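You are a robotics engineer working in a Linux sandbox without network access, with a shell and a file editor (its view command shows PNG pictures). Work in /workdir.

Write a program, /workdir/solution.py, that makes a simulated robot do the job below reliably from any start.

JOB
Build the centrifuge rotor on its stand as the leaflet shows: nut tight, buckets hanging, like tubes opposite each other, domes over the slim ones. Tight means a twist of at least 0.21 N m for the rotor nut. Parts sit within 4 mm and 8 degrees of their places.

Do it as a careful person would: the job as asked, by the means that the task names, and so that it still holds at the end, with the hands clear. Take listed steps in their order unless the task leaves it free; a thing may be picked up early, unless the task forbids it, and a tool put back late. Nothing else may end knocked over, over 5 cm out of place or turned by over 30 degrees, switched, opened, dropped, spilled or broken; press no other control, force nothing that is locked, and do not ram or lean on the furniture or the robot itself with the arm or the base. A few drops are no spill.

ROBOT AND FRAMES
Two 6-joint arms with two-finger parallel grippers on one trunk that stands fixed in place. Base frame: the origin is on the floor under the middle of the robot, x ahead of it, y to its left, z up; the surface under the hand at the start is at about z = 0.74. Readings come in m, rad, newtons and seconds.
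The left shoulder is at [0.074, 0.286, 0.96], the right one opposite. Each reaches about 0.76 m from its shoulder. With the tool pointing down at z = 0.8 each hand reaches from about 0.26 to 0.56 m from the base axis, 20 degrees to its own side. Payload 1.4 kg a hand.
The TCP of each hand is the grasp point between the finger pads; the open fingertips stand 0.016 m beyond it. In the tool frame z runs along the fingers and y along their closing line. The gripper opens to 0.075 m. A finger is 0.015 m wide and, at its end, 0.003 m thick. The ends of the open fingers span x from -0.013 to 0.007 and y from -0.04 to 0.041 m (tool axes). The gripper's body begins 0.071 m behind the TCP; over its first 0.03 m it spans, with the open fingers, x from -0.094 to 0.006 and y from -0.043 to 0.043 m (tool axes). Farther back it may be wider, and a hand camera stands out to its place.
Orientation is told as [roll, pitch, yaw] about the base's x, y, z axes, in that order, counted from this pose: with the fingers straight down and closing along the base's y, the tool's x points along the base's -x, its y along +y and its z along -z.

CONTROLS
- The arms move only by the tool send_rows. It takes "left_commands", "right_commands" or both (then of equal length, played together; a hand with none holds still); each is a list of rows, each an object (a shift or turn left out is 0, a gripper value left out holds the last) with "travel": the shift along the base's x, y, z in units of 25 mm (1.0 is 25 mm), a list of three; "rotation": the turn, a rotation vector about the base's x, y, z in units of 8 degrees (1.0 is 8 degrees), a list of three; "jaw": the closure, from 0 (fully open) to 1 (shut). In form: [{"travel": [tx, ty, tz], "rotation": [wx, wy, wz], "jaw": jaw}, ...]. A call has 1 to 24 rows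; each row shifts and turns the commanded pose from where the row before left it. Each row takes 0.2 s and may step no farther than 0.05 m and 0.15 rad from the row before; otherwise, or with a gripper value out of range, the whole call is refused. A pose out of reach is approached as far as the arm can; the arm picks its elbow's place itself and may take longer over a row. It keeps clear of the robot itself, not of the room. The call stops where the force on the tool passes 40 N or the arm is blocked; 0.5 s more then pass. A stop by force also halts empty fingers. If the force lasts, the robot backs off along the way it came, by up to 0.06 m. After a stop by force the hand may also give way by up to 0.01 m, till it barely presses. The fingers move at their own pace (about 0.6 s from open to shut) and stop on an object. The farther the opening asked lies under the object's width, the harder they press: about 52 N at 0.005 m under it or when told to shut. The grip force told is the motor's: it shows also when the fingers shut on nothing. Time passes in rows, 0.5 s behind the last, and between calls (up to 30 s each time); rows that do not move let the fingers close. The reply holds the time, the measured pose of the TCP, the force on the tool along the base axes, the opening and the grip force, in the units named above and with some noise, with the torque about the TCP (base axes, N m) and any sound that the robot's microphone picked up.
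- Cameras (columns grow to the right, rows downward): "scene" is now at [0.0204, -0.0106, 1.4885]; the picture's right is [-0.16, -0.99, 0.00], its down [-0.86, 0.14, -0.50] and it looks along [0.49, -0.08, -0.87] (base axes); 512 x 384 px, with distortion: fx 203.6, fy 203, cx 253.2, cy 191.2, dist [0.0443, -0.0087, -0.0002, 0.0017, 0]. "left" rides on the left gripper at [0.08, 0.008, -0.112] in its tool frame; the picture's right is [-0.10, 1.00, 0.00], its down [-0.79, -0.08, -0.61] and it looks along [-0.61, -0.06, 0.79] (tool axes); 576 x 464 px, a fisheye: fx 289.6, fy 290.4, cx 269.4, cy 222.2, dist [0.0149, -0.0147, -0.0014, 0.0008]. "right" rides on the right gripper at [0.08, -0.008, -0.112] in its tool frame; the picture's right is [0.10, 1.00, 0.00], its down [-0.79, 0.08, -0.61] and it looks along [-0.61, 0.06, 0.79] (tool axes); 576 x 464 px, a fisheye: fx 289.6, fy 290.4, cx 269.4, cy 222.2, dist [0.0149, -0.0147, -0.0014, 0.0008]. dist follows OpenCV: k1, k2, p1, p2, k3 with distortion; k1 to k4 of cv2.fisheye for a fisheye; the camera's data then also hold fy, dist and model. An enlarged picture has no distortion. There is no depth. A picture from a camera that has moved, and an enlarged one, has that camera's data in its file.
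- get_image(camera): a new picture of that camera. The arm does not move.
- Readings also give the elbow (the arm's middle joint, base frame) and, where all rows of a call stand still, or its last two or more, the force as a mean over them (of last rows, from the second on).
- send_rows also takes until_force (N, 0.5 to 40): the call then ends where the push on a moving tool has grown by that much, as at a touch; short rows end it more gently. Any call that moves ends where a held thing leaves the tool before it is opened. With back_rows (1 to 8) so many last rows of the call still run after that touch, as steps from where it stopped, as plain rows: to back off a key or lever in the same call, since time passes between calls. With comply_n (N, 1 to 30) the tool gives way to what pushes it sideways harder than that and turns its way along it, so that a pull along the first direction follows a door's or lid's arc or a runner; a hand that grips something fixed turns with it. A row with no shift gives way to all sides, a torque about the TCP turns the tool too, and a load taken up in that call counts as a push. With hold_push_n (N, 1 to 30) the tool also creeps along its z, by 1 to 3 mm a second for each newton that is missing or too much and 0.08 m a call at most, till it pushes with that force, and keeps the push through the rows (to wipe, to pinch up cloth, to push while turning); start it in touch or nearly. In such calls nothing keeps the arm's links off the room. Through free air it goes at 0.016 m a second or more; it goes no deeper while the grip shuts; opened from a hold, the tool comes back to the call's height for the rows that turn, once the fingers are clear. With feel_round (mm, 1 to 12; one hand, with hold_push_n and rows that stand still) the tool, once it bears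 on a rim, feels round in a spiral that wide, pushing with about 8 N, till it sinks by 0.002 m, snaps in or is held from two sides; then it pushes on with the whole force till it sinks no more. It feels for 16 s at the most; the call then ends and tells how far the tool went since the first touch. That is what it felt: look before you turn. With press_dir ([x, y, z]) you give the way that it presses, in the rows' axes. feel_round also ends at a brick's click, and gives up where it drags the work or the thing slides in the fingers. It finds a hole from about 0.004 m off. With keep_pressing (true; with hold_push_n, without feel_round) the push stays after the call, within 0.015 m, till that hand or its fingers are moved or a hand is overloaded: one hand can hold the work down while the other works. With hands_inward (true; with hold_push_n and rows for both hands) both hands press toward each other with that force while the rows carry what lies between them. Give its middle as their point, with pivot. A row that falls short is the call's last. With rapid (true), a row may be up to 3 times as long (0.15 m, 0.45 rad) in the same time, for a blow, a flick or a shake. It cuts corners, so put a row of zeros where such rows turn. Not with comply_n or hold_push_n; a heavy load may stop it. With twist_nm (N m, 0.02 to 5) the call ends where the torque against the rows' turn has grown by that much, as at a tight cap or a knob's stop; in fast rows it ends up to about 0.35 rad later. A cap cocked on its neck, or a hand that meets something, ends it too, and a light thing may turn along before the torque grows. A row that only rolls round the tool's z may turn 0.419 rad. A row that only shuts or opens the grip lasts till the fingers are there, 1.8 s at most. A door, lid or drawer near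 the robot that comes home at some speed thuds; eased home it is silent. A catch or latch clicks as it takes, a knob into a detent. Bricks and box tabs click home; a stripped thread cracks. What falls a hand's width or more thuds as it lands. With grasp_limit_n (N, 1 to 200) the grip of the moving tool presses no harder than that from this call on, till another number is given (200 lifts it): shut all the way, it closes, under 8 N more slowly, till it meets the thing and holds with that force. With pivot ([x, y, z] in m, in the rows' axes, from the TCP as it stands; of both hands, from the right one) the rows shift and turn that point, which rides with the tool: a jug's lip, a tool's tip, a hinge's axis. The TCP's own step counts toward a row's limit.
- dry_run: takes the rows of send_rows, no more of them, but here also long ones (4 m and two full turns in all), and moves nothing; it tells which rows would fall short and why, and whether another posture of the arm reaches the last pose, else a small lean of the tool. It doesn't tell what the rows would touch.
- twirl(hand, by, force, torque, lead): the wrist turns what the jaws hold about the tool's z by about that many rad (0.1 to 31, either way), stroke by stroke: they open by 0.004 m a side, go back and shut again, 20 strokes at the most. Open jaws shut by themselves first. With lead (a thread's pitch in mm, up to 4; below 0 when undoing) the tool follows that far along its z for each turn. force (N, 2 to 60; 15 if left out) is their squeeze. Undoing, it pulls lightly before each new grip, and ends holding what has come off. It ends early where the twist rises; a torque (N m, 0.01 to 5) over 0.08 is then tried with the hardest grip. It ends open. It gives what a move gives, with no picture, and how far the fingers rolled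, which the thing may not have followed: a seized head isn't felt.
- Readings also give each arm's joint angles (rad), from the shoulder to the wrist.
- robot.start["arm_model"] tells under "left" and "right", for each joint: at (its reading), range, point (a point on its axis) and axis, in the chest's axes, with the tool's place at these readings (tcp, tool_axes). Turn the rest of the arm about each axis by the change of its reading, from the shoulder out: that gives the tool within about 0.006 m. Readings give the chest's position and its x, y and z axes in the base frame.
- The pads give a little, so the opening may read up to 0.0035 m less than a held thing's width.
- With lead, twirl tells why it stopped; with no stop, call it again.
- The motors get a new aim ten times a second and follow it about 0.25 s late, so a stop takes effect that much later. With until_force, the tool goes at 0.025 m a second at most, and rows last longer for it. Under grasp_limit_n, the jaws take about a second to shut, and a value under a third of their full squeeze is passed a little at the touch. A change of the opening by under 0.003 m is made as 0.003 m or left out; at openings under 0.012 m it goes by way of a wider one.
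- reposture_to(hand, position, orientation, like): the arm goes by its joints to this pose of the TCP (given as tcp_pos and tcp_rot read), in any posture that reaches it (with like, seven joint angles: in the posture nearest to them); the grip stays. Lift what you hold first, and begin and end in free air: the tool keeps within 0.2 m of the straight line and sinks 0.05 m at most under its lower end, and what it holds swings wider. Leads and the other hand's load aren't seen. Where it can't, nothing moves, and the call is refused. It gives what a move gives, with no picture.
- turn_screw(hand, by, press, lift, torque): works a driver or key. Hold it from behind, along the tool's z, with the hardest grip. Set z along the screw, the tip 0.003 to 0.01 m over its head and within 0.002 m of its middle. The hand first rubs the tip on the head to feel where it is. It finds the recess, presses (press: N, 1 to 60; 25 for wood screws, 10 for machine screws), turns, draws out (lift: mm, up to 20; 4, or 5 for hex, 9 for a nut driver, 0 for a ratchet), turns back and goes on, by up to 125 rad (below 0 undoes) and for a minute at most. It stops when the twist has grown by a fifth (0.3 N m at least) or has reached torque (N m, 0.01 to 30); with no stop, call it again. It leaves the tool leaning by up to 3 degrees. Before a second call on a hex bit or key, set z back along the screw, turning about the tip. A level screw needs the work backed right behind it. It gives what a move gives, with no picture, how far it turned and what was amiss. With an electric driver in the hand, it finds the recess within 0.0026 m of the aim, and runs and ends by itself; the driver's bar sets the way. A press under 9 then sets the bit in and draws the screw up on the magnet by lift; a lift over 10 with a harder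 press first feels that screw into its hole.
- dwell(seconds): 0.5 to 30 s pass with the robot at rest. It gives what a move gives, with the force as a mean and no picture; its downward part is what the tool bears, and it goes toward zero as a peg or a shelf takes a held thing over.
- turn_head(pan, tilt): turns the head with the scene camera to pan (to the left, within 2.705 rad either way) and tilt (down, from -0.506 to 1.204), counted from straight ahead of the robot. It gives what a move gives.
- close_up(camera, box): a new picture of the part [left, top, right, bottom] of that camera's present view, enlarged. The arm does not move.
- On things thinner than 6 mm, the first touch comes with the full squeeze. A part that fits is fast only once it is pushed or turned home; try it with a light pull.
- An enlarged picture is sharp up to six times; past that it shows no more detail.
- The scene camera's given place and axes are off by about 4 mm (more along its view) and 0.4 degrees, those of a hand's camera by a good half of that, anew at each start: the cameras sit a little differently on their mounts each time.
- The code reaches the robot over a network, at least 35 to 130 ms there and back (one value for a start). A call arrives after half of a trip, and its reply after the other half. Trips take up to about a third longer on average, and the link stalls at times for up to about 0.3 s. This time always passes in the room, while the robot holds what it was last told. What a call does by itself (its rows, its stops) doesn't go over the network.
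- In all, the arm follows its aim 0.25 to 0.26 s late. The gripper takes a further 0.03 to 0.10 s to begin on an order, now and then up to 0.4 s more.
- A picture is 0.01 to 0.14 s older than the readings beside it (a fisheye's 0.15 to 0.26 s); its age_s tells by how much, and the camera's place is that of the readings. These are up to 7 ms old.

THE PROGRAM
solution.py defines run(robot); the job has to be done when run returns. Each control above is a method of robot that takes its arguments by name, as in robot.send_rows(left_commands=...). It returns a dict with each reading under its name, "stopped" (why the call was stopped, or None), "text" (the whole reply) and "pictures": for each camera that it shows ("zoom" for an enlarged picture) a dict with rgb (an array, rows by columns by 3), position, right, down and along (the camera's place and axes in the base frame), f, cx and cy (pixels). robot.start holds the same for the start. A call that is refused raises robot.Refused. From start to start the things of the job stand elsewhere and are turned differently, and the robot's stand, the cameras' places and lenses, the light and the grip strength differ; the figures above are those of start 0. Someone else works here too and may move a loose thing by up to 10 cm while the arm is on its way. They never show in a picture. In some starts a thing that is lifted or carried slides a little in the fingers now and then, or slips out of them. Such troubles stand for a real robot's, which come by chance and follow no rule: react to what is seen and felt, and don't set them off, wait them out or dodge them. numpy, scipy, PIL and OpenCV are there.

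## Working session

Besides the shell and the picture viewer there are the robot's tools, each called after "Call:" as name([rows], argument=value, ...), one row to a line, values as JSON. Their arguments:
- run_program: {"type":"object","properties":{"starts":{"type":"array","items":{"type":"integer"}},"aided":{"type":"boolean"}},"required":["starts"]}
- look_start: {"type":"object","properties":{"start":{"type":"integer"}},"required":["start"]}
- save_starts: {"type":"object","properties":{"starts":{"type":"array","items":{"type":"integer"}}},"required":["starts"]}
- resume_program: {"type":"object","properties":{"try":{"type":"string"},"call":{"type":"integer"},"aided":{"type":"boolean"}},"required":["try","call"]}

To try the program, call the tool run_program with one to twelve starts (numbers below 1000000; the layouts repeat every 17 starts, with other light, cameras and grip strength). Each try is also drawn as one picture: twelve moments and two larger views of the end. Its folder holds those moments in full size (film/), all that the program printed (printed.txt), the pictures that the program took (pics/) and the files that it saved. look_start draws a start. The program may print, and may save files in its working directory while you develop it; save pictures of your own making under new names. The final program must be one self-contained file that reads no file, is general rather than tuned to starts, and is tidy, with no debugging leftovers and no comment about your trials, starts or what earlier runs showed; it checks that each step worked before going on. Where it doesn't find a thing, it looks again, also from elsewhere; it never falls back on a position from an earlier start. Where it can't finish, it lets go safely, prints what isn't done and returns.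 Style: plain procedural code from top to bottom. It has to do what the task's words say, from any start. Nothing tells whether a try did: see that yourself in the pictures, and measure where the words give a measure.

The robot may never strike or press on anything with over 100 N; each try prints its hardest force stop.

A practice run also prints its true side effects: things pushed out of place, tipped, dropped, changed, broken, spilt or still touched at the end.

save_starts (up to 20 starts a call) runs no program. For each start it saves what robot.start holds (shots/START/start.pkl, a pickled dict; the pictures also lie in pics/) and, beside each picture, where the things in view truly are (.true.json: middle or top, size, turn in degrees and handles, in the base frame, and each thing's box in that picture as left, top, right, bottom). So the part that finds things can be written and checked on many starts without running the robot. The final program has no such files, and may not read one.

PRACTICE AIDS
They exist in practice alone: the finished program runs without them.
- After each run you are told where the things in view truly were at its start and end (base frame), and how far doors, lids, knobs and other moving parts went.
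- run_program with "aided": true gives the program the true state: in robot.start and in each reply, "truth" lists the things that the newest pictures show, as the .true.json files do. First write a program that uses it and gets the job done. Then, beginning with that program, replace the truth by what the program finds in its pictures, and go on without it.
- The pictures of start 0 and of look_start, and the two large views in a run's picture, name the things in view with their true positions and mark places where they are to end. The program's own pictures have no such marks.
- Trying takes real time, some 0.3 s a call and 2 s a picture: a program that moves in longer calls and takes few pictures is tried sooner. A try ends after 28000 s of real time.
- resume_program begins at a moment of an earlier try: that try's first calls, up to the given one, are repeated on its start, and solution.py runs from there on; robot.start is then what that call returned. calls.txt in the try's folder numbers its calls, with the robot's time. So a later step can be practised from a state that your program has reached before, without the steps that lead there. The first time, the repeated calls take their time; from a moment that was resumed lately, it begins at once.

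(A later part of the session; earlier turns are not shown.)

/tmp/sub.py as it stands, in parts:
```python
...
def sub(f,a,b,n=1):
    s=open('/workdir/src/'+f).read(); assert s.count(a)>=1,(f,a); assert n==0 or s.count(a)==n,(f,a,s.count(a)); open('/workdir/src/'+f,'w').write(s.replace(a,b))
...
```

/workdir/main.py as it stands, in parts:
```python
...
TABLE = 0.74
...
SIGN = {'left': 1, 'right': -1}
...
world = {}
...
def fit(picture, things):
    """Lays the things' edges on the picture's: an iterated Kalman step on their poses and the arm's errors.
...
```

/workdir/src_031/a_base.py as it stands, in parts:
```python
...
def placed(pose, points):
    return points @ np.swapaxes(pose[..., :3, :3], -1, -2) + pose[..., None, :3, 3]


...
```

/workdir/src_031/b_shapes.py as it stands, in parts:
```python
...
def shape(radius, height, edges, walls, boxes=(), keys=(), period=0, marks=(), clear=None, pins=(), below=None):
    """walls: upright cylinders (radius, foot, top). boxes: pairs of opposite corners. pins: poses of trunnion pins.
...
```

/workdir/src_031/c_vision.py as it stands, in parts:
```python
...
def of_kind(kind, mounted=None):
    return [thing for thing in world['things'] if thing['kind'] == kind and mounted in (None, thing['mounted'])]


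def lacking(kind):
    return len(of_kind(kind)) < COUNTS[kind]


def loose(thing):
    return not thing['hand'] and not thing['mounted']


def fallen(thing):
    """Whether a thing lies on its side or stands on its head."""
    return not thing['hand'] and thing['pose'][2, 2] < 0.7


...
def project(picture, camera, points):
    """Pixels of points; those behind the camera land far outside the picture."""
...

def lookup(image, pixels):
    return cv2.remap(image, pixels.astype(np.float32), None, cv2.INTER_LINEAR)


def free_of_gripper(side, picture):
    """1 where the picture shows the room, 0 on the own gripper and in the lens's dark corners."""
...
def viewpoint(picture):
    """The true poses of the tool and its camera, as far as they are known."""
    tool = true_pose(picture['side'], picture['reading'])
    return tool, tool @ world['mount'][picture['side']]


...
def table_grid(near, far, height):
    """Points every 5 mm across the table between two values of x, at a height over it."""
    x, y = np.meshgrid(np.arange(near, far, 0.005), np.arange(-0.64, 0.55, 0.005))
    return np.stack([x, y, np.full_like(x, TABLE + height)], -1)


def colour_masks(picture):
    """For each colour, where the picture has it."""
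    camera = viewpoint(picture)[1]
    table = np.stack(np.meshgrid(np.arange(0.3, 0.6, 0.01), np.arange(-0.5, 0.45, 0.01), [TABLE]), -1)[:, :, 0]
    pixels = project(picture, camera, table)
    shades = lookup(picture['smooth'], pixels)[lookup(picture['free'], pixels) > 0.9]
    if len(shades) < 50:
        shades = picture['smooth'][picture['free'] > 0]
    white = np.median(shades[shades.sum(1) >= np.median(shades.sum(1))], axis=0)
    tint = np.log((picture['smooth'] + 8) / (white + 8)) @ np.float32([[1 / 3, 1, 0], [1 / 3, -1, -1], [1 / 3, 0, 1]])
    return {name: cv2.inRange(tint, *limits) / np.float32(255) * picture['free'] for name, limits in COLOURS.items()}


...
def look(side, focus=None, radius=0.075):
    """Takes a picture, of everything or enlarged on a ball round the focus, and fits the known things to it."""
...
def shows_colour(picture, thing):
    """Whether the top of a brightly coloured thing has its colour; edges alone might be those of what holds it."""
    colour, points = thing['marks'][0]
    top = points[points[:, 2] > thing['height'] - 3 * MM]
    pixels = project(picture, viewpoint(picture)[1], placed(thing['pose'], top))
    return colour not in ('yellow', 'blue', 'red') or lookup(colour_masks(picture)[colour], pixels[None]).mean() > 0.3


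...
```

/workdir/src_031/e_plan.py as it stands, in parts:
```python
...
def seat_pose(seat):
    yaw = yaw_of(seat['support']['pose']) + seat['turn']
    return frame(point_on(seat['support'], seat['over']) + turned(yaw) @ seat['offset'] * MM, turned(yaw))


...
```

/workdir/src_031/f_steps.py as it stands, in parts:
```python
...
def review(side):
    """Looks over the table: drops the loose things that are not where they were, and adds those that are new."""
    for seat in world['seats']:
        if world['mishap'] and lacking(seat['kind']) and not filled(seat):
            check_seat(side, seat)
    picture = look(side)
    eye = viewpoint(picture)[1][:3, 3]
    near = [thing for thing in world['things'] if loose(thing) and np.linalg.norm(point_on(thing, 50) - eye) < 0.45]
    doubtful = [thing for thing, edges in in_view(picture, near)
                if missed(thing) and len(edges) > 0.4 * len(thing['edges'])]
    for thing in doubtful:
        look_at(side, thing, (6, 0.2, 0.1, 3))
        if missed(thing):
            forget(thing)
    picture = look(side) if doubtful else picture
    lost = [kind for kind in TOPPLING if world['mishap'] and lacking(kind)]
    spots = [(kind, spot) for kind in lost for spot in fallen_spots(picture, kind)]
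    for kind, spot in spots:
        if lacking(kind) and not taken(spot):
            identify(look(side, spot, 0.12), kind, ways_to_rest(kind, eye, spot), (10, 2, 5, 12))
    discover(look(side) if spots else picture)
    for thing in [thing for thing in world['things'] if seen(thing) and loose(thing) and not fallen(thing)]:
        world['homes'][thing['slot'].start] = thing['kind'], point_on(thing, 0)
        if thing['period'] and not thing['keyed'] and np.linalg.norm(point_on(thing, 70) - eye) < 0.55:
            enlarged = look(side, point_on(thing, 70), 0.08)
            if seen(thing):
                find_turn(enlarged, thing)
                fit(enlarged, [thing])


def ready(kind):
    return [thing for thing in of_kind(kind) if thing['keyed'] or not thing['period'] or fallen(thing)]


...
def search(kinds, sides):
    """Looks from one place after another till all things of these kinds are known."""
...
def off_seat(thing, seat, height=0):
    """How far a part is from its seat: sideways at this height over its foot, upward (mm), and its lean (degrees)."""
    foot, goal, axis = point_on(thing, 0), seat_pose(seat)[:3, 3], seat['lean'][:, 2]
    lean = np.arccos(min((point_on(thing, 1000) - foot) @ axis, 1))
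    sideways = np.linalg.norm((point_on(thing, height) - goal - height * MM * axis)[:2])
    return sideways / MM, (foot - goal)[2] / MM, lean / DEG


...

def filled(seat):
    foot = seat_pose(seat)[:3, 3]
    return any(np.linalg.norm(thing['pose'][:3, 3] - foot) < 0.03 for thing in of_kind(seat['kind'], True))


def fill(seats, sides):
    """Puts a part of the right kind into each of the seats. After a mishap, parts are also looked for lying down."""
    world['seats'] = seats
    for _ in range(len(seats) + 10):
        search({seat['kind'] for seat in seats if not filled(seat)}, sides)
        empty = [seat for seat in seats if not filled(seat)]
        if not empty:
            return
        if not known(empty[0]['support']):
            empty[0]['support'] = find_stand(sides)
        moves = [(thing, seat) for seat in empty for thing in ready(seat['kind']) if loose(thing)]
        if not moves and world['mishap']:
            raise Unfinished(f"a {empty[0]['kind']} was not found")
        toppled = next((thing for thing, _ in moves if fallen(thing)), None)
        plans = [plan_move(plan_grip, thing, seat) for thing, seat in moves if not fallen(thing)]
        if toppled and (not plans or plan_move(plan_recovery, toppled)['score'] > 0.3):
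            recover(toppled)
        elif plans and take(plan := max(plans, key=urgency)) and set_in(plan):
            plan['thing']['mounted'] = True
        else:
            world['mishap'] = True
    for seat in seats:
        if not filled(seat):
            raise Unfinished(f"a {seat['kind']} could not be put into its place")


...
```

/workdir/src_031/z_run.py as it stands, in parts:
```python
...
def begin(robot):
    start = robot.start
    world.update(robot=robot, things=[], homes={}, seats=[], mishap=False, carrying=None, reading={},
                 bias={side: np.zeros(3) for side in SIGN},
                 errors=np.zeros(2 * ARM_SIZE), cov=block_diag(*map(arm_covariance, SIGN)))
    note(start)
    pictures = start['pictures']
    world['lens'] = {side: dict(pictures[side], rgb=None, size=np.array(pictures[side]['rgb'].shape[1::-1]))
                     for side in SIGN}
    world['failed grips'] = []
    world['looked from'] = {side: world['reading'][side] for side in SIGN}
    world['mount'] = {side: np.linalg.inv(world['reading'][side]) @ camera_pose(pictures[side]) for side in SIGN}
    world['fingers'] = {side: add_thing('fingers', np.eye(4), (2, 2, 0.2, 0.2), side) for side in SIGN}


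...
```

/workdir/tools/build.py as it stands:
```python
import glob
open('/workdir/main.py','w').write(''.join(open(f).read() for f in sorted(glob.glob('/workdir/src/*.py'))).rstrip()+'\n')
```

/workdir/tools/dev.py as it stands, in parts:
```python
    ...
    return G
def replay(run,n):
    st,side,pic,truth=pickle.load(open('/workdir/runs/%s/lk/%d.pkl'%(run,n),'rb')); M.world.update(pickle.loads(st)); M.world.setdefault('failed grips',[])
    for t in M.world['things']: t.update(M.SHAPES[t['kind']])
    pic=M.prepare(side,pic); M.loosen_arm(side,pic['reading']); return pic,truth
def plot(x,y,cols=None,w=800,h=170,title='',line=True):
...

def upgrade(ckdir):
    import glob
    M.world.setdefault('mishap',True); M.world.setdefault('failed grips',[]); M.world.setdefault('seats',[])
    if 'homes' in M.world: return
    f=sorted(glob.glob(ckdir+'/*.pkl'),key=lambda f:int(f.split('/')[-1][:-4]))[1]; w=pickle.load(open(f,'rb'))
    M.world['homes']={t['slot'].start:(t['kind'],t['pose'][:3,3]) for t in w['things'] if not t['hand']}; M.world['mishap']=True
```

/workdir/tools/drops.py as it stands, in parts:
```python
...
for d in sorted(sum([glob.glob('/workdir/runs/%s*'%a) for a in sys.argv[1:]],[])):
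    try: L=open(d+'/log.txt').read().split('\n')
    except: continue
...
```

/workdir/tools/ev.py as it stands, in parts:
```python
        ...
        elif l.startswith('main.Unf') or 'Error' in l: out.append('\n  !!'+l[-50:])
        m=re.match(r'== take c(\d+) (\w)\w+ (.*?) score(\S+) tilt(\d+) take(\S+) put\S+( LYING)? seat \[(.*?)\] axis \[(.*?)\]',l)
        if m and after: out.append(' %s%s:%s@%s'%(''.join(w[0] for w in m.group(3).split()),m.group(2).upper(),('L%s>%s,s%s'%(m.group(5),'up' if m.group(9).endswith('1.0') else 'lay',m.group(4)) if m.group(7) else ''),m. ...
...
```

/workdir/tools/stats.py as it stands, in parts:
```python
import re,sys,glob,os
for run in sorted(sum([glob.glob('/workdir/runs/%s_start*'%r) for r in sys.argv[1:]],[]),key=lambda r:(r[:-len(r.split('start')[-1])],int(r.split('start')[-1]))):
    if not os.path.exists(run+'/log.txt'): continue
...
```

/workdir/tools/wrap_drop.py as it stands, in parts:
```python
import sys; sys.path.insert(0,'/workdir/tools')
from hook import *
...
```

```bash
cd /workdir && cat > tools/t_col.py <<'EOF'
import sys; sys.path.insert(0,'/workdir/tools')
from dev import *
import re,glob,os
def tint_at(pic,t):
    camera=M.viewpoint(pic)[1]
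    table = np.stack(np.meshgrid(np.arange(0.3, 0.6, 0.01), np.arange(-0.5, 0.45, 0.01), [M.TABLE]), -1)[:, :, 0]
    pixels = M.project(pic, camera, table)
    shades = M.lookup(pic['smooth'], pixels)[M.lookup(pic['free'], pixels) > 0.9]; n=len(shades)
    if len(shades) < 50: shades = pic['smooth'][pic['free'] > 0]
    white = np.median(shades[shades.sum(1) >= np.median(shades.sum(1))], axis=0)
    tint = np.log((pic['smooth'] + 8) / (white + 8)) @ np.float32([[1 / 3, 1, 0], [1 / 3, -1, -1], [1 / 3, 0, 1]])
    colour,points=t['marks'][0]; top=points[points[:,2]>t['height']-3e-3]
    px=M.project(pic,camera,M.placed(t['pose'],top))[None]
    return np.median(M.lookup(tint,px)[0],0),M.lookup(M.colour_masks(pic)[colour],px).mean(),white,n,M.lookup(pic['free'],px).mean(),np.median(M.lookup(pic['smooth'],px)[0],0)
out=[]
for run in sorted(sum([glob.glob('/workdir/runs/%s_start*'%r) for r in sys.argv[1:]],[])):
    log=open(run+'/log.txt').read()
    for m in re.finditer(r'^L(\d+) [^\n]*\n== set_in -> (\w+)\n   OFF (.*?) \[(.*?)\] match (\S+)',log,re.M):
        n,res,kind,off,match=m.groups()
        if kind in('yoke','bucket','dome') or match=='None': continue
        pic,truth=replay(os.path.basename(run),int(n))
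        c=[t for t in M.world['things'] if t['kind']==kind and not t['hand'] and not t['mounted'] and t['doubt'].any() or t['kind']==kind and not t['mounted'] and t['pose'][2,3]>.76]
        if not c: continue
        t=c[0]; M.fit(pic,M.world['things']); r=tint_at(pic,t)
        out.append((kind,r[1])); print('%-12s %4s %-14s %-5s off[%s] tint%s share%.2f white%s n%d free%.2f rgb%s'%(os.path.basename(run),n,kind,res,off,r[0],r[1],r[2].round(),r[3],r[4],r[5].round()),flush=True)
EOF
python tools/t_col.py 031 027 > /tmp/col.txt; for k in "blue adapter" "wide tube" "yellow adapter" "slim tube" " nut "; do echo "== $k" $(grep -c "$k" /tmp/col.txt); grep "$k" /tmp/col.txt | sed 's/\(.*share\)\([0-9.]*\)\(.*\)/\2 \1\2\3/' | sort -n | head -12 | cut -c6-; done
```

```text
== blue adapter 52
027_start101  397 blue adapter   True  off[1.8 -0.7 0.9] tint[0. 0. 0.] share0.00 white[137. 134. 124.] n0 free0.25 rgb[0. 0. 0.]
027_start105   36 blue adapter   False off[0.2 0.0 0.0] tint[-0.25  0.    0.  ] share0.00 white[148. 133. 115.] n520 free1.00 rgb[113. 102.  89.]
031_start203  384 blue adapter   False off[484.0 -31.2 0.0] tint[ 0.29 -0.17 -0.49] share0.00 white[76. 61. 91.] n193 free1.00 rgb[111. 106.  93.]
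031_start203  258 blue adapter   False off[0.3 0.2 0.1] tint[-0.28 -1.05  0.49] share0.26 white[115.  63.  65.] n92 free1.00 rgb[ 30.  57. 102.]
031_start205  391 blue adapter   False off[0.0 0.0 0.0] tint[-0.11 -0.   -0.  ] share0.33 white[174. 166. 146.] n743 free1.00 rgb[157. 149. 129.]
031_start206  256 blue adapter   True  off[0.2 0.0 0.5] tint[-0.5  -1.    0.47] share0.50 white[121.  61.  58.] n200 free1.00 rgb[27. 42. 68.]
027_start109  360 blue adapter   True  off[0.2 -0.2 0.2] tint[-0.14 -0.92  0.43] share0.74 white[78. 42. 43.] n133 free1.00 rgb[28. 44. 71.]
031_start204  263 blue adapter   False off[6.6 0.6 0.2] tint[-0.54 -0.3   0.35] share0.93 white[75. 70. 69.] n669 free1.00 rgb[27. 37. 54.]
031_start207  262 blue adapter   True  off[0.6 0.3 0.1] tint[-0.74 -0.43  0.63] share0.98 white[110.  92.  72.] n925 free1.00 rgb[25. 37. 55.]
027_start100  371 blue adapter   True  off[0.7 -0.1 0.2] tint[-0.89 -0.34  0.52] share1.00 white[196. 191. 171.] n297 free1.00 rgb[ 45.  69. 111.]
027_start100  473 blue adapter   True  off[0.0 0.2 0.2] tint[-0.44 -0.52  0.58] share1.00 white[94. 91. 85.] n544 free1.00 rgb[30. 55. 97.]
027_start101  486 blue adapter   True  off[0.3 0.0 0.0] tint[-1.04 -0.47  0.6 ] share1.00 white[145. 141. 125.] n941 free1.00 rgb[24. 43. 74.]
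== wide tube 51
027_start109  478 wide tube      True  off[0.6 -0.4 0.5] tint[-0.25 -1.38  0.45] share0.00 white[116.  33.  31.] n51 free1.00 rgb[27. 36. 55.]
031_start211  369 wide tube      False off[1.1 0.2 1.2] tint[-0.21 -1.17  0.51] share0.00 white[122.  59.  55.] n70 free1.00 rgb[ 33.  60. 100.]
031_start211  406 wide tube      False off[0.4 -0.1 0.8] tint[ 0.07 -1.56  0.57] share0.00 white[126.  39.  34.] n76 free1.00 rgb[ 33.  62. 103.]
031_start211  437 wide tube      False off[0.5 0.0 0.6] tint[ 0.08 -1.55  0.59] share0.00 white[126.  40.  34.] n78 free1.00 rgb[ 34.  63. 106.]
031_start211  472 wide tube      False off[0.5 0.1 0.5] tint[ 0.11 -1.59  0.6 ] share0.00 white[133.  40.  33.] n71 free1.00 rgb[ 36.  66. 109.]
031_start211  502 wide tube      False off[0.9 0.2 0.2] tint[ 0.1  -1.65  0.6 ] share0.00 white[134.  38.  32.] n58 free1.00 rgb[ 34.  64. 104.]
027_start111  515 wide tube      True  off[0.8 -0.2 0.4] tint[-0.37 -0.17  0.25] share0.32 white[64. 66. 68.] n50 free1.00 rgb[33. 42. 57.]
027_start100  507 wide tube      True  off[0.4 -0.1 0.3] tint[-0.98 -0.25  0.44] share1.00 white[190. 184. 166.] n216 free1.00 rgb[47. 60. 88.]
027_start100  605 wide tube      True  off[1.1 0.3 1.1] tint[-0.53 -0.43  0.45] share1.00 white[91. 85. 83.] n484 free1.00 rgb[31. 46. 73.]
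027_start101  518 wide tube      False off[10.6 -1.9 4.9] tint[-0.68 -0.56  0.65] share1.00 white[138. 133. 118.] n73 free1.00 rgb[ 33.  62. 110.]
027_start101  553 wide tube      False off[5.4 -3.5 1.9] tint[-0.72 -0.54  0.64] share1.00 white[126. 123. 108.] n74 free1.00 rgb[28. 53. 97.]
027_start101  587 wide tube      False off[12.8 -3.9 6.5] tint[-0.6  -0.48  0.61] share1.00 white[142. 137. 121.] n72 free1.00 rgb[ 41.  69. 119.]
== yellow adapter 50
031_start206  331 yellow adapter True  off[3.1 0.3 0.1] tint[-0.17  0.12 -0.55] share0.63 white[111. 108.  93.] n392 free1.00 rgb[119. 103.  51.]
031_start210  266 yellow adapter True  off[0.3 -0.0 0.1] tint[ 0.19  0.18 -0.92] share0.87 white[62. 61. 57.] n88 free1.00 rgb[130. 105.  27.]
027_start108  399 yellow adapter True  off[0.7 -0.2 0.2] tint[ 0.16  0.17 -0.83] share0.89 white[66. 68. 73.] n90 free1.00 rgb[123. 105.  38.]
027_start100  407 yellow adapter True  off[0.2 -0.3 0.1] tint[ 0.09  0.15 -0.97] share1.00 white[73. 71. 72.] n92 free1.00 rgb[125. 104.  35.]
027_start100  441 yellow adapter True  off[1.0 0.2 0.1] tint[-0.72  0.15 -1.05] share1.00 white[178. 173. 156.] n849 free1.00 rgb[135. 111.  30.]
027_start101  429 yellow adapter True  off[0.8 0.1 0.1] tint[-0.57  0.15 -0.96] share1.00 white[144. 141. 125.] n638 free1.00 rgb[128. 106.  27.]
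027_start101  455 yellow adapter True  off[0.5 0.2 0.1] tint[-0.08  0.17 -1.19] share1.00 white[62. 61. 60.] n427 free1.00 rgb[100.  82.  19.]
027_start102  407 yellow adapter True  off[0.8 0.1 0.1] tint[-0.79  0.15 -0.96] share1.00 white[166. 159. 145.] n790 free1.00 rgb[114.  92.  27.]
027_start102  434 yellow adapter True  off[0.1 0.1 0.2] tint[-0.14  0.11 -1.14] share1.00 white[91. 83. 81.] n492 free1.00 rgb[128. 103.  27.]
027_start104  420 yellow adapter True  off[0.8 0.1 0.1] tint[-0.79  0.14 -1.02] share1.00 white[166. 161. 142.] n801 free1.00 rgb[116.  95.  24.]
027_start104  445 yellow adapter True  off[0.9 0.1 0.2] tint[-0.2   0.08 -1.16] share1.00 white[87. 78. 72.] n562 free1.00 rgb[113.  92.  21.]
027_start105  412 yellow adapter True  off[0.1 0.0 0.1] tint[-0.    0.14 -1.06] share1.00 white[65. 57. 56.] n256 free1.00 rgb[108.  82.  20.]
== slim tube 38
027_start100  538 slim tube      True  off[0.4 -0.1 0.3] tint[ 0.03  0.14 -0.72] share1.00 white[77. 75. 75.] n55 free1.00 rgb[113.  95.  43.]
027_start100  574 slim tube      True  off[0.3 0.3 0.3] tint[-0.69  0.15 -0.94] share1.00 white[191. 185. 166.] n803 free1.00 rgb[144. 119.  36.]
027_start101  689 slim tube      True  off[0.1 -0.1 0.6] tint[-0.68  0.15 -0.85] share1.00 white[142. 138. 122.] n597 free1.00 rgb[103.  85.  28.]
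027_start101  728 slim tube      True  off[1.5 0.2 1.0] tint[-0.16  0.17 -0.97] share1.00 white[63. 63. 63.] n339 free1.00 rgb[86. 71. 22.]
027_start102  536 slim tube      True  off[0.5 -0.1 1.1] tint[-0.91  0.15 -0.8 ] share1.00 white[177. 169. 155.] n787 free1.00 rgb[100.  81.  29.]
027_start102  568 slim tube      True  off[0.8 -0.1 1.1] tint[-0.33  0.14 -0.94] share1.00 white[82. 77. 75.] n455 free1.00 rgb[89. 72. 23.]
027_start104  551 slim tube      True  off[0.7 -0.0 0.9] tint[-0.74  0.14 -0.98] share1.00 white[151. 147. 129.] n758 free1.00 rgb[108.  89.  24.]
027_start104  581 slim tube      True  off[1.1 0.0 1.3] tint[-0.32  0.11 -0.81] share1.00 white[74. 69. 63.] n422 free1.00 rgb[76. 63. 22.]
027_start105  536 slim tube      True  off[0.6 -0.1 0.6] tint[-0.23  0.08 -0.85] share1.00 white[72. 60. 61.] n180 free1.00 rgb[81. 63. 23.]
027_start105  567 slim tube      True  off[0.8 -0.5 0.5] tint[-0.86  0.15 -0.9 ] share1.00 white[144. 129. 112.] n1039 free1.00 rgb[89. 67. 19.]
027_start106  523 slim tube      True  off[0.7 -0.1 0.6] tint[-0.38  0.07 -0.82] share1.00 white[75. 72. 75.] n245 free1.00 rgb[70. 62. 24.]
027_start106  550 slim tube      True  off[0.2 -0.3 0.8] tint[-1.03  0.15 -0.81] share1.00 white[177. 182. 170.] n1114 free1.00 rgb[88. 77. 27.]
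==  nut  23
027_start100   74 nut            True  off[0.2 0.5 0.5] tint[-1.16  0.82 -0.02] share1.00 white[148. 144. 138.] n491 free1.00 rgb[77. 29. 27.]
027_start101  107 nut            True  off[0.2 0.5 0.8] tint[-1.29  0.81  0.03] share1.00 white[124. 120. 108.] n576 free1.00 rgb[53. 19. 17.]
027_start102   76 nut            True  off[0.5 0.9 0.5] tint[-1.31  0.91  0.03] share1.00 white[168. 160. 147.] n670 free1.00 rgb[78. 25. 24.]
027_start103  103 nut            True  off[0.3 0.4 0.4] tint[-1.25  0.82  0.04] share1.00 white[150. 149. 136.] n707 free1.00 rgb[69. 26. 24.]
027_start104   93 nut            True  off[0.4 0.5 0.6] tint[-1.33  0.87  0.04] share1.00 white[144. 140. 123.] n754 free1.00 rgb[63. 21. 19.]
027_start105   97 nut            True  off[0.7 0.8 0.7] tint[-1.24  0.89  0.03] share1.00 white[144. 129. 115.] n688 free1.00 rgb[71. 21. 19.]
027_start106   79 nut            True  off[0.2 0.5 0.9] tint[-1.24  0.72  0.04] share1.00 white[148. 153. 143.] n555 free1.00 rgb[63. 28. 28.]
027_start107   72 nut            True  off[0.4 -0.0 0.6] tint[-1.2   0.82  0.01] share1.00 white[164. 161. 154.] n693 free1.00 rgb[80. 31. 29.]
027_start108   89 nut            True  off[0.3 0.4 0.8] tint[-1.31  0.73  0.03] share1.00 white[154. 152. 144.] n529 free1.00 rgb[61. 26. 25.]
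027_start109   71 nut            True  off[0.7 0.0 0.5] tint[-1.31  0.85  0.04] share1.00 white[131. 128. 114.] n513 free1.00 rgb[56. 19. 18.]
027_start110   69 nut            True  off[0.3 0.7 0.6] tint[-1.25  0.84  0.03] share1.00 white[150. 140. 121.] n488 free1.00 rgb[67. 24. 20.]
027_start111   97 nut            True  off[0.2 0.3 0.5] tint[-1.36  0.82  0.03] share1.00 white[125. 123. 108.] n550 free1.00 rgb[50. 17. 15.]
```

```bash
cd /workdir && cat > /tmp/e1.py <<'EOF'
exec(open('/tmp/sub.py').read().split('# ---- base')[0])
B='b_shapes.py'; C='c_vision.py'; D='d_motion.py'; E='e_plan.py'; F='f_steps.py'; Z='z_run.py'
sub(C,"""def lookup(image, pixels):
    return""","""def lookup(image, pixels):
    \"\"\"The image's values at rows of pixels; 0 outside it.\"\"\"
    if not pixels.size:
        return np.zeros(pixels.shape[:2] + image.shape[2:], np.float32)
    return""")
sub(C,"""def colour_masks(picture):
    \"\"\"For each colour, where the picture has it.\"\"\"
    camera = viewpoint(picture)[1]
    table = np.stack(np.meshgrid(np.arange(0.3, 0.6, 0.01), np.arange(-0.5, 0.45, 0.01), [TABLE]), -1)[:, :, 0]
    pixels = project(picture, camera, table)
    shades = lookup(picture['smooth'], pixels)[lookup(picture['free'], pixels) > 0.9]
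    if len(shades) < 50:
        shades = picture['smooth'][picture['free'] > 0]
    white = np.median(shades[shades.sum(1) >= np.median(shades.sum(1))], axis=0)
    tint = np.log((picture['smooth'] + 8) / (white + 8)) @ np.float32([[1 / 3, 1, 0], [1 / 3, -1, -1], [1 / 3, 0, 1]])
""","""def note_table_colour(picture):
    \"\"\"Takes the colour of the lit table from a wide picture, as the measure for all colours of this camera.\"\"\"
    pixels = project(picture, viewpoint(picture)[1], table_grid(0.3, 0.6, 0)[28:-20:2, ::2])
    shades = lookup(picture['smooth'], pixels)[lookup(picture['free'], pixels) > 0.9]
    if len(shades) > 200:
        world['white'][picture['side']] = np.median(shades[shades.sum(1) >= np.median(shades.sum(1))], axis=0)


def colour_masks(picture):
    \"\"\"For each colour, where the picture has it.\"\"\"
    levels = np.log((picture['smooth'] + 8) / (world['white'][picture['side']] + 8))
    tint = levels @ np.float32([[1 / 3, 1, 0], [1 / 3, -1, -1], [1 / 3, 0, 1]])
""")
sub(F,"""    picture = look(side)
    eye = viewpoint(picture)[1][:3, 3]
""","""    picture = look(side)
    note_table_colour(picture)
    eye = viewpoint(picture)[1][:3, 3]
""")
sub(Z,"""    world['failed grips'] = []
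""","""    world['white'] = {side: np.float32([150, 150, 150]) for side in SIGN}
    world['failed grips'] = []
""")
EOF
python /tmp/e1.py && python tools/build.py && sed -i "s/M.world.setdefault('failed grips',\[\])\$/M.world.setdefault('failed grips',[]); M.world.setdefault('white',{s:np.float32([150]*3) for s in M.SIGN})/; s/M.world.setdefault('seats',\[\])\$/M.world.setdefault('seats',[]); M.world.setdefault('white',{s:np.float32([150]*3) for s in M.SIGN})/" tools/dev.py && sed -i "s/M.loosen_arm(side,pic\['reading'\]); return pic,truth/M.loosen_arm(side,pic['reading'])\n    if 'dist' in pic: M.note_table_colour(pic)\n    return pic,truth/" tools/dev.py && grep -n "white\|note_table" tools/dev.py | cut -c1-80
cat > tools/t_col.py <<'EOF'
import sys; sys.path.insert(0,'/workdir/tools')
from dev import *
import re,glob,os
for run in sorted(sum([glob.glob('/workdir/runs/%s_start*'%r) for r in sys.argv[1:]],[])):
    log=open(run+'/log.txt').read(); name=os.path.basename(run)
    for m in re.finditer(r'^L(\d+) [^\n]*\n== set_in -> (\w+)\n   OFF (.*?) \[(.*?)\] match (\S+)',log,re.M):
        n,res,kind,off,match=m.groups()
        if kind in('yoke','bucket','dome') or match=='None': continue
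        k=log.rfind('== take c',0,m.start()); first=re.search(r'^L(\d+) \w f2[89]\d',log[k:],re.M).group(1)
        pic,_=replay(name,int(first)); M.fit(pic,M.world['things']); M.note_table_colour(pic); white=M.world['white'][pic['side']]
        px=M.project(pic, M.viewpoint(pic)[1], M.table_grid(0.3, 0.6, 0)[28:-20:2, ::2]); cnt=(M.lookup(pic['free'],px)>.9).sum()
        pic,truth=replay(name,int(n)); M.world['white'][pic['side']]=white
        c=[t for t in M.world['things'] if t['kind']==kind and not t['hand'] and not t['mounted'] and t['doubt'].any() or t['kind']==kind and not t['mounted'] and t['pose'][2,3]>.76]
        if not c: continue
        t=c[0]; M.fit(pic,M.world['things'])
        tint = np.log((pic['smooth'] + 8) / (white + 8)) @ np.float32([[1 / 3, 1, 0], [1 / 3, -1, -1], [1 / 3, 0, 1]])
        colour,points=t['marks'][0]; top=points[points[:,2]>t['height']-3e-3]; px=M.project(pic,M.viewpoint(pic)[1],M.placed(t['pose'],top))[None]
        print('%.2f %-12s %4s %-14s %-5s off[%s] tint%s white%s n%d'%(M.lookup(M.colour_masks(pic)[colour],px).mean(),name,n,kind,res,off,np.median(M.lookup(tint,px)[0],0),white.round(),cnt),flush=True)
EOF
python tools/t_col.py 031 027 > /tmp/col.txt; for k in "blue adapter" "wide tube" "yellow adapter" "slim tube" " nut "; do echo "== $k" $(grep -c "$k" /tmp/col.txt); grep "$k" /tmp/col.txt | sort -n | head -7; grep "$k" /tmp/col.txt | awk '$1>0.5' | sed 's/.*tint\[\([^]]*\)\].*/\1/' | python -c "
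import sys,numpy as np; a=np.loadtxt(sys.stdin); print(a.min(0),a.max(0))"; done; sed 's/.* n//' /tmp/col.txt | sort -n | head -3
```

```text
30:    st,side,pic,truth=pickle.load(open('/workdir/runs/%s/lk/%d.pkl'%(run,n),'
33:    if 'dist' in pic: M.note_table_colour(pic)
47:    M.world.setdefault('mishap',True); M.world.setdefault('failed grips',[]);
== blue adapter 52
0.00 027_start101  397 blue adapter   True  off[1.8 -0.7 0.9] tint[0. 0. 0.] white[59. 60. 61.] n833
0.00 027_start104  387 blue adapter   True  off[0.7 -0.1 0.1] tint[-0.3  -0.52  1.6 ] white[123. 105.  27.] n498
0.00 027_start105   36 blue adapter   False off[0.2 0.0 0.0] tint[-0.23  0.   -0.  ] white[144. 130. 113.] n1954
0.00 031_start203  384 blue adapter   False off[484.0 -31.2 0.0] tint[ 0.   -0.02  0.  ] white[112. 106.  92.] n453
0.00 031_start206  256 blue adapter   True  off[0.2 0.0 0.5] tint[-0.4  -0.51  1.55] white[113.  97.  26.] n518
0.24 031_start209  262 blue adapter   True  off[0.1 0.2 0.1] tint[-0.28 -0.55  1.04] white[92. 78. 38.] n507
0.33 031_start205  391 blue adapter   False off[0.0 0.0 0.0] tint[ 0.68 -0.23  0.12] white[93. 68. 52.] n792
[-1.22 -0.59  0.45] [-0.05 -0.28  0.93]
== wide tube 51
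1.00 027_start100  507 wide tube      True  off[0.4 -0.1 0.3] tint[-0.97 -0.25  0.44] white[189. 183. 165.] n163
1.00 027_start100  605 wide tube      True  off[1.1 0.3 1.1] tint[-0.67 -0.57  0.41] white[114.  92.  93.] n666
1.00 027_start101  518 wide tube      False off[10.6 -1.9 4.9] tint[-0.52 -0.58  0.66] white[118. 112.  98.] n47
1.00 027_start101  553 wide tube      False off[5.4 -3.5 1.9] tint[-0.89 -0.54  0.63] white[151. 147. 131.] n565
1.00 027_start101  587 wide tube      False off[12.8 -3.9 6.5] tint[-0.63 -0.48  0.6 ] white[147. 142. 127.] n532
1.00 027_start101  621 wide tube      False off[3.6 -4.4 0.9] tint[-0.74 -0.47  0.6 ] white[153. 149. 133.] n512
1.00 027_start101  654 wide tube      True  off[1.6 -3.4 0.2] tint[-1.13 -0.36  0.55] white[155. 150. 135.] n543
[-1.28 -0.76  0.39] [-0.38 -0.22  0.66]
== yellow adapter 50
0.00 027_start100  407 yellow adapter True  off[0.2 -0.3 0.1] tint[-0.31  0.01 -0.5 ] white[145. 123.  75.] n593
0.02 031_start202  299 yellow adapter True  off[0.6 -0.2 0.1] tint[-0.08  0.02 -0.53] white[118. 104.  68.] n599
0.63 031_start206  331 yellow adapter True  off[3.1 0.3 0.1] tint[-0.32  0.1  -0.54] white[131. 125. 107.] n1018
0.79 031_start210  266 yellow adapter True  off[0.3 -0.0 0.1] tint[-0.16  0.04 -0.53] white[117.  99.  60.] n585
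0.83 027_start108  399 yellow adapter True  off[0.7 -0.2 0.2] tint[-0.22  0.04 -0.45] white[127. 113.  80.] n690
1.00 027_start100  441 yellow adapter True  off[1.0 0.2 0.1] tint[-0.47  0.1  -0.99] white[145. 134. 113.] n1213
1.00 027_start101  429 yellow adapter True  off[0.8 0.1 0.1] tint[-0.17  0.06 -0.77] white[107.  95.  68.] n738
[-0.84  0.04 -1.39] [-0.16  0.16 -0.45]
== slim tube 38
0.00 027_start100  574 slim tube      True  off[0.3 0.3 0.3] tint[-0.06 -0.15 -0.83] white[126.  89.  70.] n350
0.00 027_start102  568 slim tube      True  off[0.8 -0.1 1.1] tint[-0.51  0.02 -0.81] white[114.  94.  80.] n475
0.00 027_start105  567 slim tube      True  off[0.8 -0.5 0.5] tint[-0.43 -0.06 -0.9 ] white[106.  76.  65.] n361
0.00 027_start106  550 slim tube      True  off[0.2 -0.3 0.8] tint[-0.44 -0.18 -0.72] white[123.  89.  75.] n458
0.00 027_start107  505 slim tube      True  off[0.5 -0.3 0.4] tint[-0.41 -0.16 -0.72] white[136.  96.  84.] n141
0.00 027_start107  535 slim tube      True  off[0.6 -0.5 0.3] tint[-0.07 -0.12 -0.98] white[120.  89.  84.] n447
0.00 027_start108  542 slim tube      True  off[0.5 -0.3 0.2] tint[-0.37 -0.11 -0.66] white[118.  88.  74.] n393
[-1.11  0.04 -0.96] [-0.32  0.15 -0.5 ]
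==  nut  23
1.00 027_start100   74 nut            True  off[0.2 0.5 0.5] tint[-1.15  0.8   0.06] white[152. 145. 127.] n779
1.00 027_start101  107 nut            True  off[0.2 0.5 0.8] tint[-1.24  0.8   0.06] white[120. 114.  99.] n1083
1.00 027_start102   76 nut            True  off[0.5 0.9 0.5] tint[-1.    0.87  0.06] white[125. 115. 102.] n827
1.00 027_start103  103 nut            True  off[0.3 0.4 0.4] tint[-1.13  0.81  0.06] white[134. 132. 117.] n967
1.00 027_start104   93 nut            True  off[0.4 0.5 0.6] tint[-1.43  0.87  0.03] white[160. 155. 137.] n2085
1.00 027_start105   97 nut            True  off[0.7 0.8 0.7] tint[-1.08  0.84  0.05] white[125. 106.  93.] n1021
1.00 027_start106   79 nut            True  off[0.2 0.5 0.9] tint[-1.08  0.69  0.06] white[128. 129. 118.] n781
[-1.54  0.69  0.01] [-1.    0.87  0.08]
0
0
1
```

```bash
cd /workdir && cat > /tmp/e2.py <<'EOF'
exec(open('/tmp/sub.py').read().split('# ---- base')[0])
B='b_shapes.py'; C='c_vision.py'; D='d_motion.py'; E='e_plan.py'; F='f_steps.py'; Z='z_run.py'
s=open('/workdir/src/'+C).read()
a=s.index('def note_table_colour'); b=s.index("    return {name: cv2.inRange")
s=s[:a]+'''def tints(shades, white):
    return np.log((shades + 8) / (white + 8)) @ np.float32([[1 / 3, 1, 0], [1 / 3, -1, -1], [1 / 3, 0, 1]])


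def table_colour(picture):
    """The colour of the lit table. A camera's first picture is from far off; later ones are judged by it."""
    table = np.stack(np.meshgrid(np.arange(0.3, 0.6, 0.01), np.arange(-0.5, 0.45, 0.01), [TABLE]), -1)[:, :, 0]
    pixels = project(picture, viewpoint(picture)[1], table)
    shades = lookup(picture['smooth'], pixels)[lookup(picture['free'], pixels) > 0.9]
    first = world['white'].get(picture['side'])
    if first is not None:
        shades = shades[(abs(tints(shades, first)) < [0.6, 0.08, 0.08]).all(1)]
        if len(shades) < 100:
            return first
    white = np.median(shades[shades.sum(1) >= np.median(shades.sum(1))], axis=0)
    world['white'].setdefault(picture['side'], white)
    return white


def colour_masks(picture):
    """For each colour, where the picture has it."""
    tint = tints(picture['smooth'], table_colour(picture))
'''+s[b:]
open('/workdir/src/'+C,'w').write(s)
sub(F,"""    note_table_colour(picture)
""","")
sub(Z,"""    world['white'] = {side: np.float32([150, 150, 150]) for side in SIGN}
""","")
sub(Z,"""                 bias={side""","""                 white={}, bias={side""")
EOF
python /tmp/e2.py && python tools/build.py && python - <<'EOF'
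s=open('/workdir/tools/dev.py').read()
s=s.replace("M.world.setdefault('white',{s:np.float32([150]*3) for s in M.SIGN})","M.world.setdefault('white',{})").replace("    if 'dist' in pic: M.note_table_colour(pic)\n","")
s=s.replace("def replay(run,n):\n","""WH={}
def whites(run):
    import re
    if run not in WH:
        WH[run]={}; log=open('/workdir/runs/%s/log.txt'%run).read(); w={}
        for sd in 'lr':
            m=re.search(r'^L(\\d+) %s f2[89]\\d'%sd,log,re.M)
            if m:
                M.world['white']=w; pic,_=replay0(run,int(m.group(1))); M.world['white']=w; M.table_colour(pic)
        WH[run]=w
    return dict(WH[run])
def replay(run,n):
    w=whites(run); r=replay0(run,n); M.world['white']=w; return r
def replay0(run,n):
""")
s=s.replace("def upgrade(ckdir):\n    import glob\n","def upgrade(ckdir):\n    import glob\n    if 'white' not in M.world:\n        keep=dict(M.world); w=whites(ckdir.split('/')[-2]); M.world.clear(); M.world.update(keep,white=w)\n")
open('/workdir/tools/dev.py','w').write(s)
EOF
cat > tools/t_col.py <<'EOF'
import sys; sys.path.insert(0,'/workdir/tools')
from dev import *
import re,glob,os
for run in sorted(sum([glob.glob('/workdir/runs/%s_start*'%r) for r in sys.argv[1:]],[])):
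    log=open(run+'/log.txt').read(); name=os.path.basename(run)
    for m in re.finditer(r'^L(\d+) [^\n]*\n== set_in -> (\w+)\n   OFF (.*?) \[(.*?)\] match (\S+)',log,re.M):
        n,res,kind,off,match=m.groups()
        if kind in('yoke','bucket','dome') or match=='None': continue
        pic,truth=replay(name,int(n))
        c=[t for t in M.world['things'] if t['kind']==kind and not t['hand'] and not t['mounted'] and t['doubt'].any() or t['kind']==kind and not t['mounted'] and t['pose'][2,3]>.76]
        if not c: continue
        t=c[0]; M.fit(pic,M.world['things']); white=M.table_colour(pic)
        tint = M.tints(pic['smooth'],white)
        colour,points=t['marks'][0]; top=points[points[:,2]>t['height']-3e-3]; px=M.project(pic,M.viewpoint(pic)[1],M.placed(t['pose'],top))[None]
        print('%.2f %-12s %4s %-14s %-5s off[%s] tint%s white%s first%s'%(M.lookup(M.colour_masks(pic)[colour],px).mean(),name,n,kind,res,off,np.median(M.lookup(tint,px)[0],0),white.round(),M.world['white'][pic['side']].round()),flush=True)
EOF
python tools/t_col.py 031 027 028 > /tmp/col.txt; for k in "blue adapter" "wide tube" "yellow adapter" "slim tube" " nut "; do echo "== $k" $(grep -c "$k" /tmp/col.txt); grep "$k" /tmp/col.txt | sort -n | head -7; grep "$k" /tmp/col.txt | awk '$1>0.5' | sed 's/.*tint\[\([^]]*\)\].*/\1/' | python -c "
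import sys,numpy as np; a=np.loadtxt(sys.stdin); print(a.min(0),a.max(0))"; done
```

```text
== blue adapter 87
0.00 027_start101  397 blue adapter   True  off[1.8 -0.7 0.9] tint[0. 0. 0.] white[126. 121. 107.] first[126. 121. 107.]
0.00 027_start105   36 blue adapter   False off[0.2 0.0 0.0] tint[-0.26  0.    0.  ] white[149. 134. 116.] first[144. 128. 111.]
0.00 031_start203  384 blue adapter   False off[484.0 -31.2 0.0] tint[-0.19 -0.    0.  ] white[136. 130. 114.] first[136. 130. 114.]
0.33 031_start205  391 blue adapter   False off[0.0 0.0 0.0] tint[-0.11 -0.01 -0.  ] white[176. 167. 146.] first[156. 148. 128.]
0.66 028_start0   1011 blue adapter   False off[423.3 -1.2 0.2] tint[-0.94 -0.13  0.35] white[140. 126. 102.] first[140. 126. 102.]
0.67 028_start0   1472 blue adapter   False off[427.9 -0.3 0.4] tint[-0.83 -0.2   0.4 ] white[108.  96.  79.] first[140. 126. 102.]
0.67 028_start11   422 blue adapter   True  off[0.9 0.1 0.3] tint[-1.29 -0.2   0.46] white[147. 142. 125.] first[147. 142. 125.]
[-1.29 -0.66  0.35] [-0.65 -0.13  0.67]
== wide tube 69
0.00 028_start11   663 wide tube      False off[239.7 -38.9 0.0] tint[-0.21 -0.   -0.  ] white[147. 142. 125.] first[147. 142. 125.]
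0.00 028_start11  1020 wide tube      False off[346.0 -36.6 0.0] tint[-0.33  0.01 -0.  ] white[147. 142. 125.] first[147. 142. 125.]
1.00 027_start100  507 wide tube      True  off[0.4 -0.1 0.3] tint[-0.98 -0.25  0.44] white[190. 185. 166.] first[172. 166. 150.]
1.00 027_start100  605 wide tube      True  off[1.1 0.3 1.1] tint[-1.13 -0.4   0.52] white[172. 166. 150.] first[172. 166. 150.]
1.00 027_start101  518 wide tube      False off[10.6 -1.9 4.9] tint[-0.59 -0.56  0.65] white[126. 121. 107.] first[126. 121. 107.]
1.00 027_start101  553 wide tube      False off[5.4 -3.5 1.9] tint[-0.71 -0.54  0.64] white[126. 121. 107.] first[126. 121. 107.]
1.00 027_start101  587 wide tube      False off[12.8 -3.9 6.5] tint[-0.48 -0.48  0.61] white[126. 121. 107.] first[126. 121. 107.]
[-1.32 -0.64  0.4 ] [-0.48 -0.21  0.66]
== yellow adapter 75
0.33 028_start9    524 yellow adapter True  off[2.1 2.3 0.4] tint[-0.23  0.08 -0.3 ] white[121. 117. 105.] first[129. 126. 115.]
0.63 031_start206  331 yellow adapter True  off[3.1 0.3 0.1] tint[-0.21  0.12 -0.55] white[115. 112.  97.] first[147. 144. 127.]
1.00 027_start100  407 yellow adapter True  off[0.2 -0.3 0.1] tint[-0.67  0.13 -0.86] white[172. 166. 150.] first[172. 166. 150.]
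1.00 027_start100  441 yellow adapter True  off[1.0 0.2 0.1] tint[-0.73  0.15 -1.05] white[180. 175. 157.] first[172. 166. 150.]
1.00 027_start101  429 yellow adapter True  off[0.8 0.1 0.1] tint[-0.58  0.15 -0.96] white[145. 141. 126.] first[126. 121. 107.]
1.00 027_start101  455 yellow adapter True  off[0.5 0.2 0.1] tint[-0.68  0.15 -1.09] white[126. 121. 107.] first[126. 121. 107.]
1.00 027_start102  407 yellow adapter True  off[0.8 0.1 0.1] tint[-0.8   0.15 -0.96] white[168. 160. 147.] first[167. 159. 146.]
[-1.01  0.12 -1.37] [-0.21  0.16 -0.55]
== slim tube 58
0.42 028_start7    941 slim tube      True  off[1.8 0.3 0.6] tint[-0.71  0.09 -0.37] white[171. 162. 135.] first[171. 162. 135.]
1.00 027_start100  538 slim tube      True  off[0.4 -0.1 0.3] tint[-0.68  0.13 -0.63] white[172. 166. 150.] first[172. 166. 150.]
1.00 027_start100  574 slim tube      True  off[0.3 0.3 0.3] tint[-0.7   0.15 -0.94] white[193. 188. 169.] first[172. 166. 150.]
1.00 027_start101  689 slim tube      True  off[0.1 -0.1 0.6] tint[-0.69  0.15 -0.85] white[142. 139. 123.] first[126. 121. 107.]
1.00 027_start101  728 slim tube      True  off[1.5 0.2 1.0] tint[-0.73  0.14 -0.86] white[126. 121. 107.] first[126. 121. 107.]
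1.00 027_start102  536 slim tube      True  off[0.5 -0.1 1.1] tint[-0.91  0.15 -0.8 ] white[179. 171. 156.] first[167. 159. 146.]
1.00 027_start102  568 slim tube      True  off[0.8 -0.1 1.1] tint[-0.98  0.15 -0.88] white[167. 159. 146.] first[167. 159. 146.]
[-1.07  0.11 -1.1 ] [-0.46  0.16 -0.51]
==  nut  33
1.00 027_start100   74 nut            True  off[0.2 0.5 0.5] tint[-1.28  0.82  0.03] white[172. 167. 151.] first[172. 166. 150.]
1.00 027_start101  107 nut            True  off[0.2 0.5 0.8] tint[-1.38  0.82  0.05] white[136. 132. 117.] first[126. 121. 107.]
1.00 027_start102   76 nut            True  off[0.5 0.9 0.5] tint[-1.32  0.91  0.04] white[171. 163. 150.] first[167. 159. 146.]
1.00 027_start103  103 nut            True  off[0.3 0.4 0.4] tint[-1.34  0.82  0.05] white[165. 164. 149.] first[147. 146. 132.]
1.00 027_start104   93 nut            True  off[0.4 0.5 0.6] tint[-1.37  0.87  0.04] white[151. 146. 129.] first[162. 156. 137.]
1.00 027_start105   97 nut            True  off[0.7 0.8 0.7] tint[-1.33  0.89  0.06] white[159. 143. 124.] first[144. 128. 111.]
1.00 027_start106   79 nut            True  off[0.2 0.5 0.9] tint[-1.31  0.71  0.05] white[160. 165. 153.] first[157. 161. 148.]
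[-1.44  0.71  0.03] [-1.23  0.92  0.06]
```

```bash
cd /workdir && cat > /tmp/e3.py <<'EOF'
exec(open('/tmp/sub.py').read().split('# ---- base')[0])
B='b_shapes.py'; C='c_vision.py'; D='d_motion.py'; E='e_plan.py'; F='f_steps.py'; Z='z_run.py'
sub(F,"""def filled(seat):
    foot = seat_pose(seat)[:3, 3]
    return any(np.linalg.norm(thing['pose'][:3, 3] - foot) < 0.03 for thing in of_kind(seat['kind'], True))
""","""def occupants(seat):
    \"\"\"The parts of the right kind that stand in a seat or on its rim.\"\"\"
    return [thing for thing in of_kind(seat['kind'])
            if not thing['hand'] and not fallen(thing) and off_seat(thing, seat)[0] < 25 and off_seat(thing, seat)[1] > -15]


def filled(seat):
    return any(thing['mounted'] for thing in occupants(seat))
""")
sub(F,"lacking(seat['kind']) and not filled(seat):","lacking(seat['kind']) and not occupants(seat):")
sub(F,"moves = [(thing, seat) for seat in empty for thing in ready(seat['kind']) if loose(thing)]","moves = [(thing, seat) for seat in empty for thing in occupants(seat) or ready(seat['kind']) if loose(thing)]")
sub(C,"pixels[None]).mean() > 0.3","pixels[None]).mean() > 0.25")
EOF
python /tmp/e3.py && python tools/build.py; cat tools/lg.py; grep -n "== \|OFF" runs/031_start210/log.txt | cut -c1-190 | sed -n '/DROP yellow/,/blue adapter/p'
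```

```text
import sys,re
run,a,b=sys.argv[1],int(sys.argv[2]),int(sys.argv[3]); c=0; w=int(sys.argv[4]) if len(sys.argv)>4 else 190
for l in open('/workdir/runs/%s/log.txt'%run):
    m=re.match(r'(?:  c|L)(\d+)',l)
    if m: c=int(m.group(1))
    if a<=c<=b: print(re.sub(r' t\d+ | stops so far.*| T\[.*?\]',' ',l.rstrip())[:w])
372:== DROP yellow adapter row 7 of 21
375:== set_in -> False
376:   OFF yellow adapter [145.9 112.4 1.6] match None
389:== take c291 right yellow adapter score1.00 tilt65 take-180 put-180 LYING seat [426.3 -309.6 740.0] axis [0.0 0.0 1.0]
398:== take -> True
400:== set_in c300 right yellow adapter score1.00 tilt65 take-180 put-180 seat [426.6 -310.7 739.8] axis [0.0 0.0 1.0]
452:== set_in -> False
453:   OFF yellow adapter [138.1 22.6 89.6] match 0.9754098360655737
464:== take c352 right yellow adapter score1.00 tilt65 take-180 put-180 LYING seat [426.3 -309.6 740.0] axis [0.0 0.0 1.0]
473:== take -> True
475:== set_in c361 right yellow adapter score1.00 tilt65 take-180 put-180 seat [426.5 -310.6 739.6] axis [0.0 0.0 1.0]
529:== set_in -> False
530:   OFF yellow adapter [139.0 22.6 89.7] match 0.9754098360655737
541:== take c415 right yellow adapter score1.00 tilt65 take-180 put-180 LYING seat [426.3 -309.6 740.0] axis [0.0 0.0 1.0]
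552:== take -> True
554:== set_in c426 right yellow adapter score1.00 tilt65 take-180 put-180 seat [426.3 -310.0 739.3] axis [0.0 0.0 1.0]
607:== set_in -> False
608:   OFF yellow adapter [137.4 21.8 89.8] match 0.9504132231404959
614:== take c473 right yellow adapter score1.00 tilt58 take-180 put-180 LYING seat [410.2 -231.1 740.0] axis [0.0 0.0 1.0]
624:== take -> True
626:== set_in c483 right yellow adapter score1.00 tilt58 take-180 put-180 seat [410.7 -231.1 739.9] axis [0.0 0.0 1.0]
644:== set_in -> True
645:   OFF yellow adapter [1.7 0.4 0.5] match 0.9907407407407407
648:== take c497 right yellow adapter score1.37 tilt27 take10 put40 seat [440.7 -6.8 775.1] axis [0.0 0.0 1.0]
663:== take -> True
664:== set_in c511 right yellow adapter score1.37 tilt27 take10 put40 seat [441.3 -5.9 775.0] axis [0.0 0.0 1.0]
689:== set_in -> True
690:   OFF yellow adapter [0.8 0.1 0.1] match 0.9166666666666666
693:== take c532 right blue adapter score1.39 tilt23 take-30 put25 seat [464.1 -108.1 775.5] axis [0.0 0.0 1.0]
```

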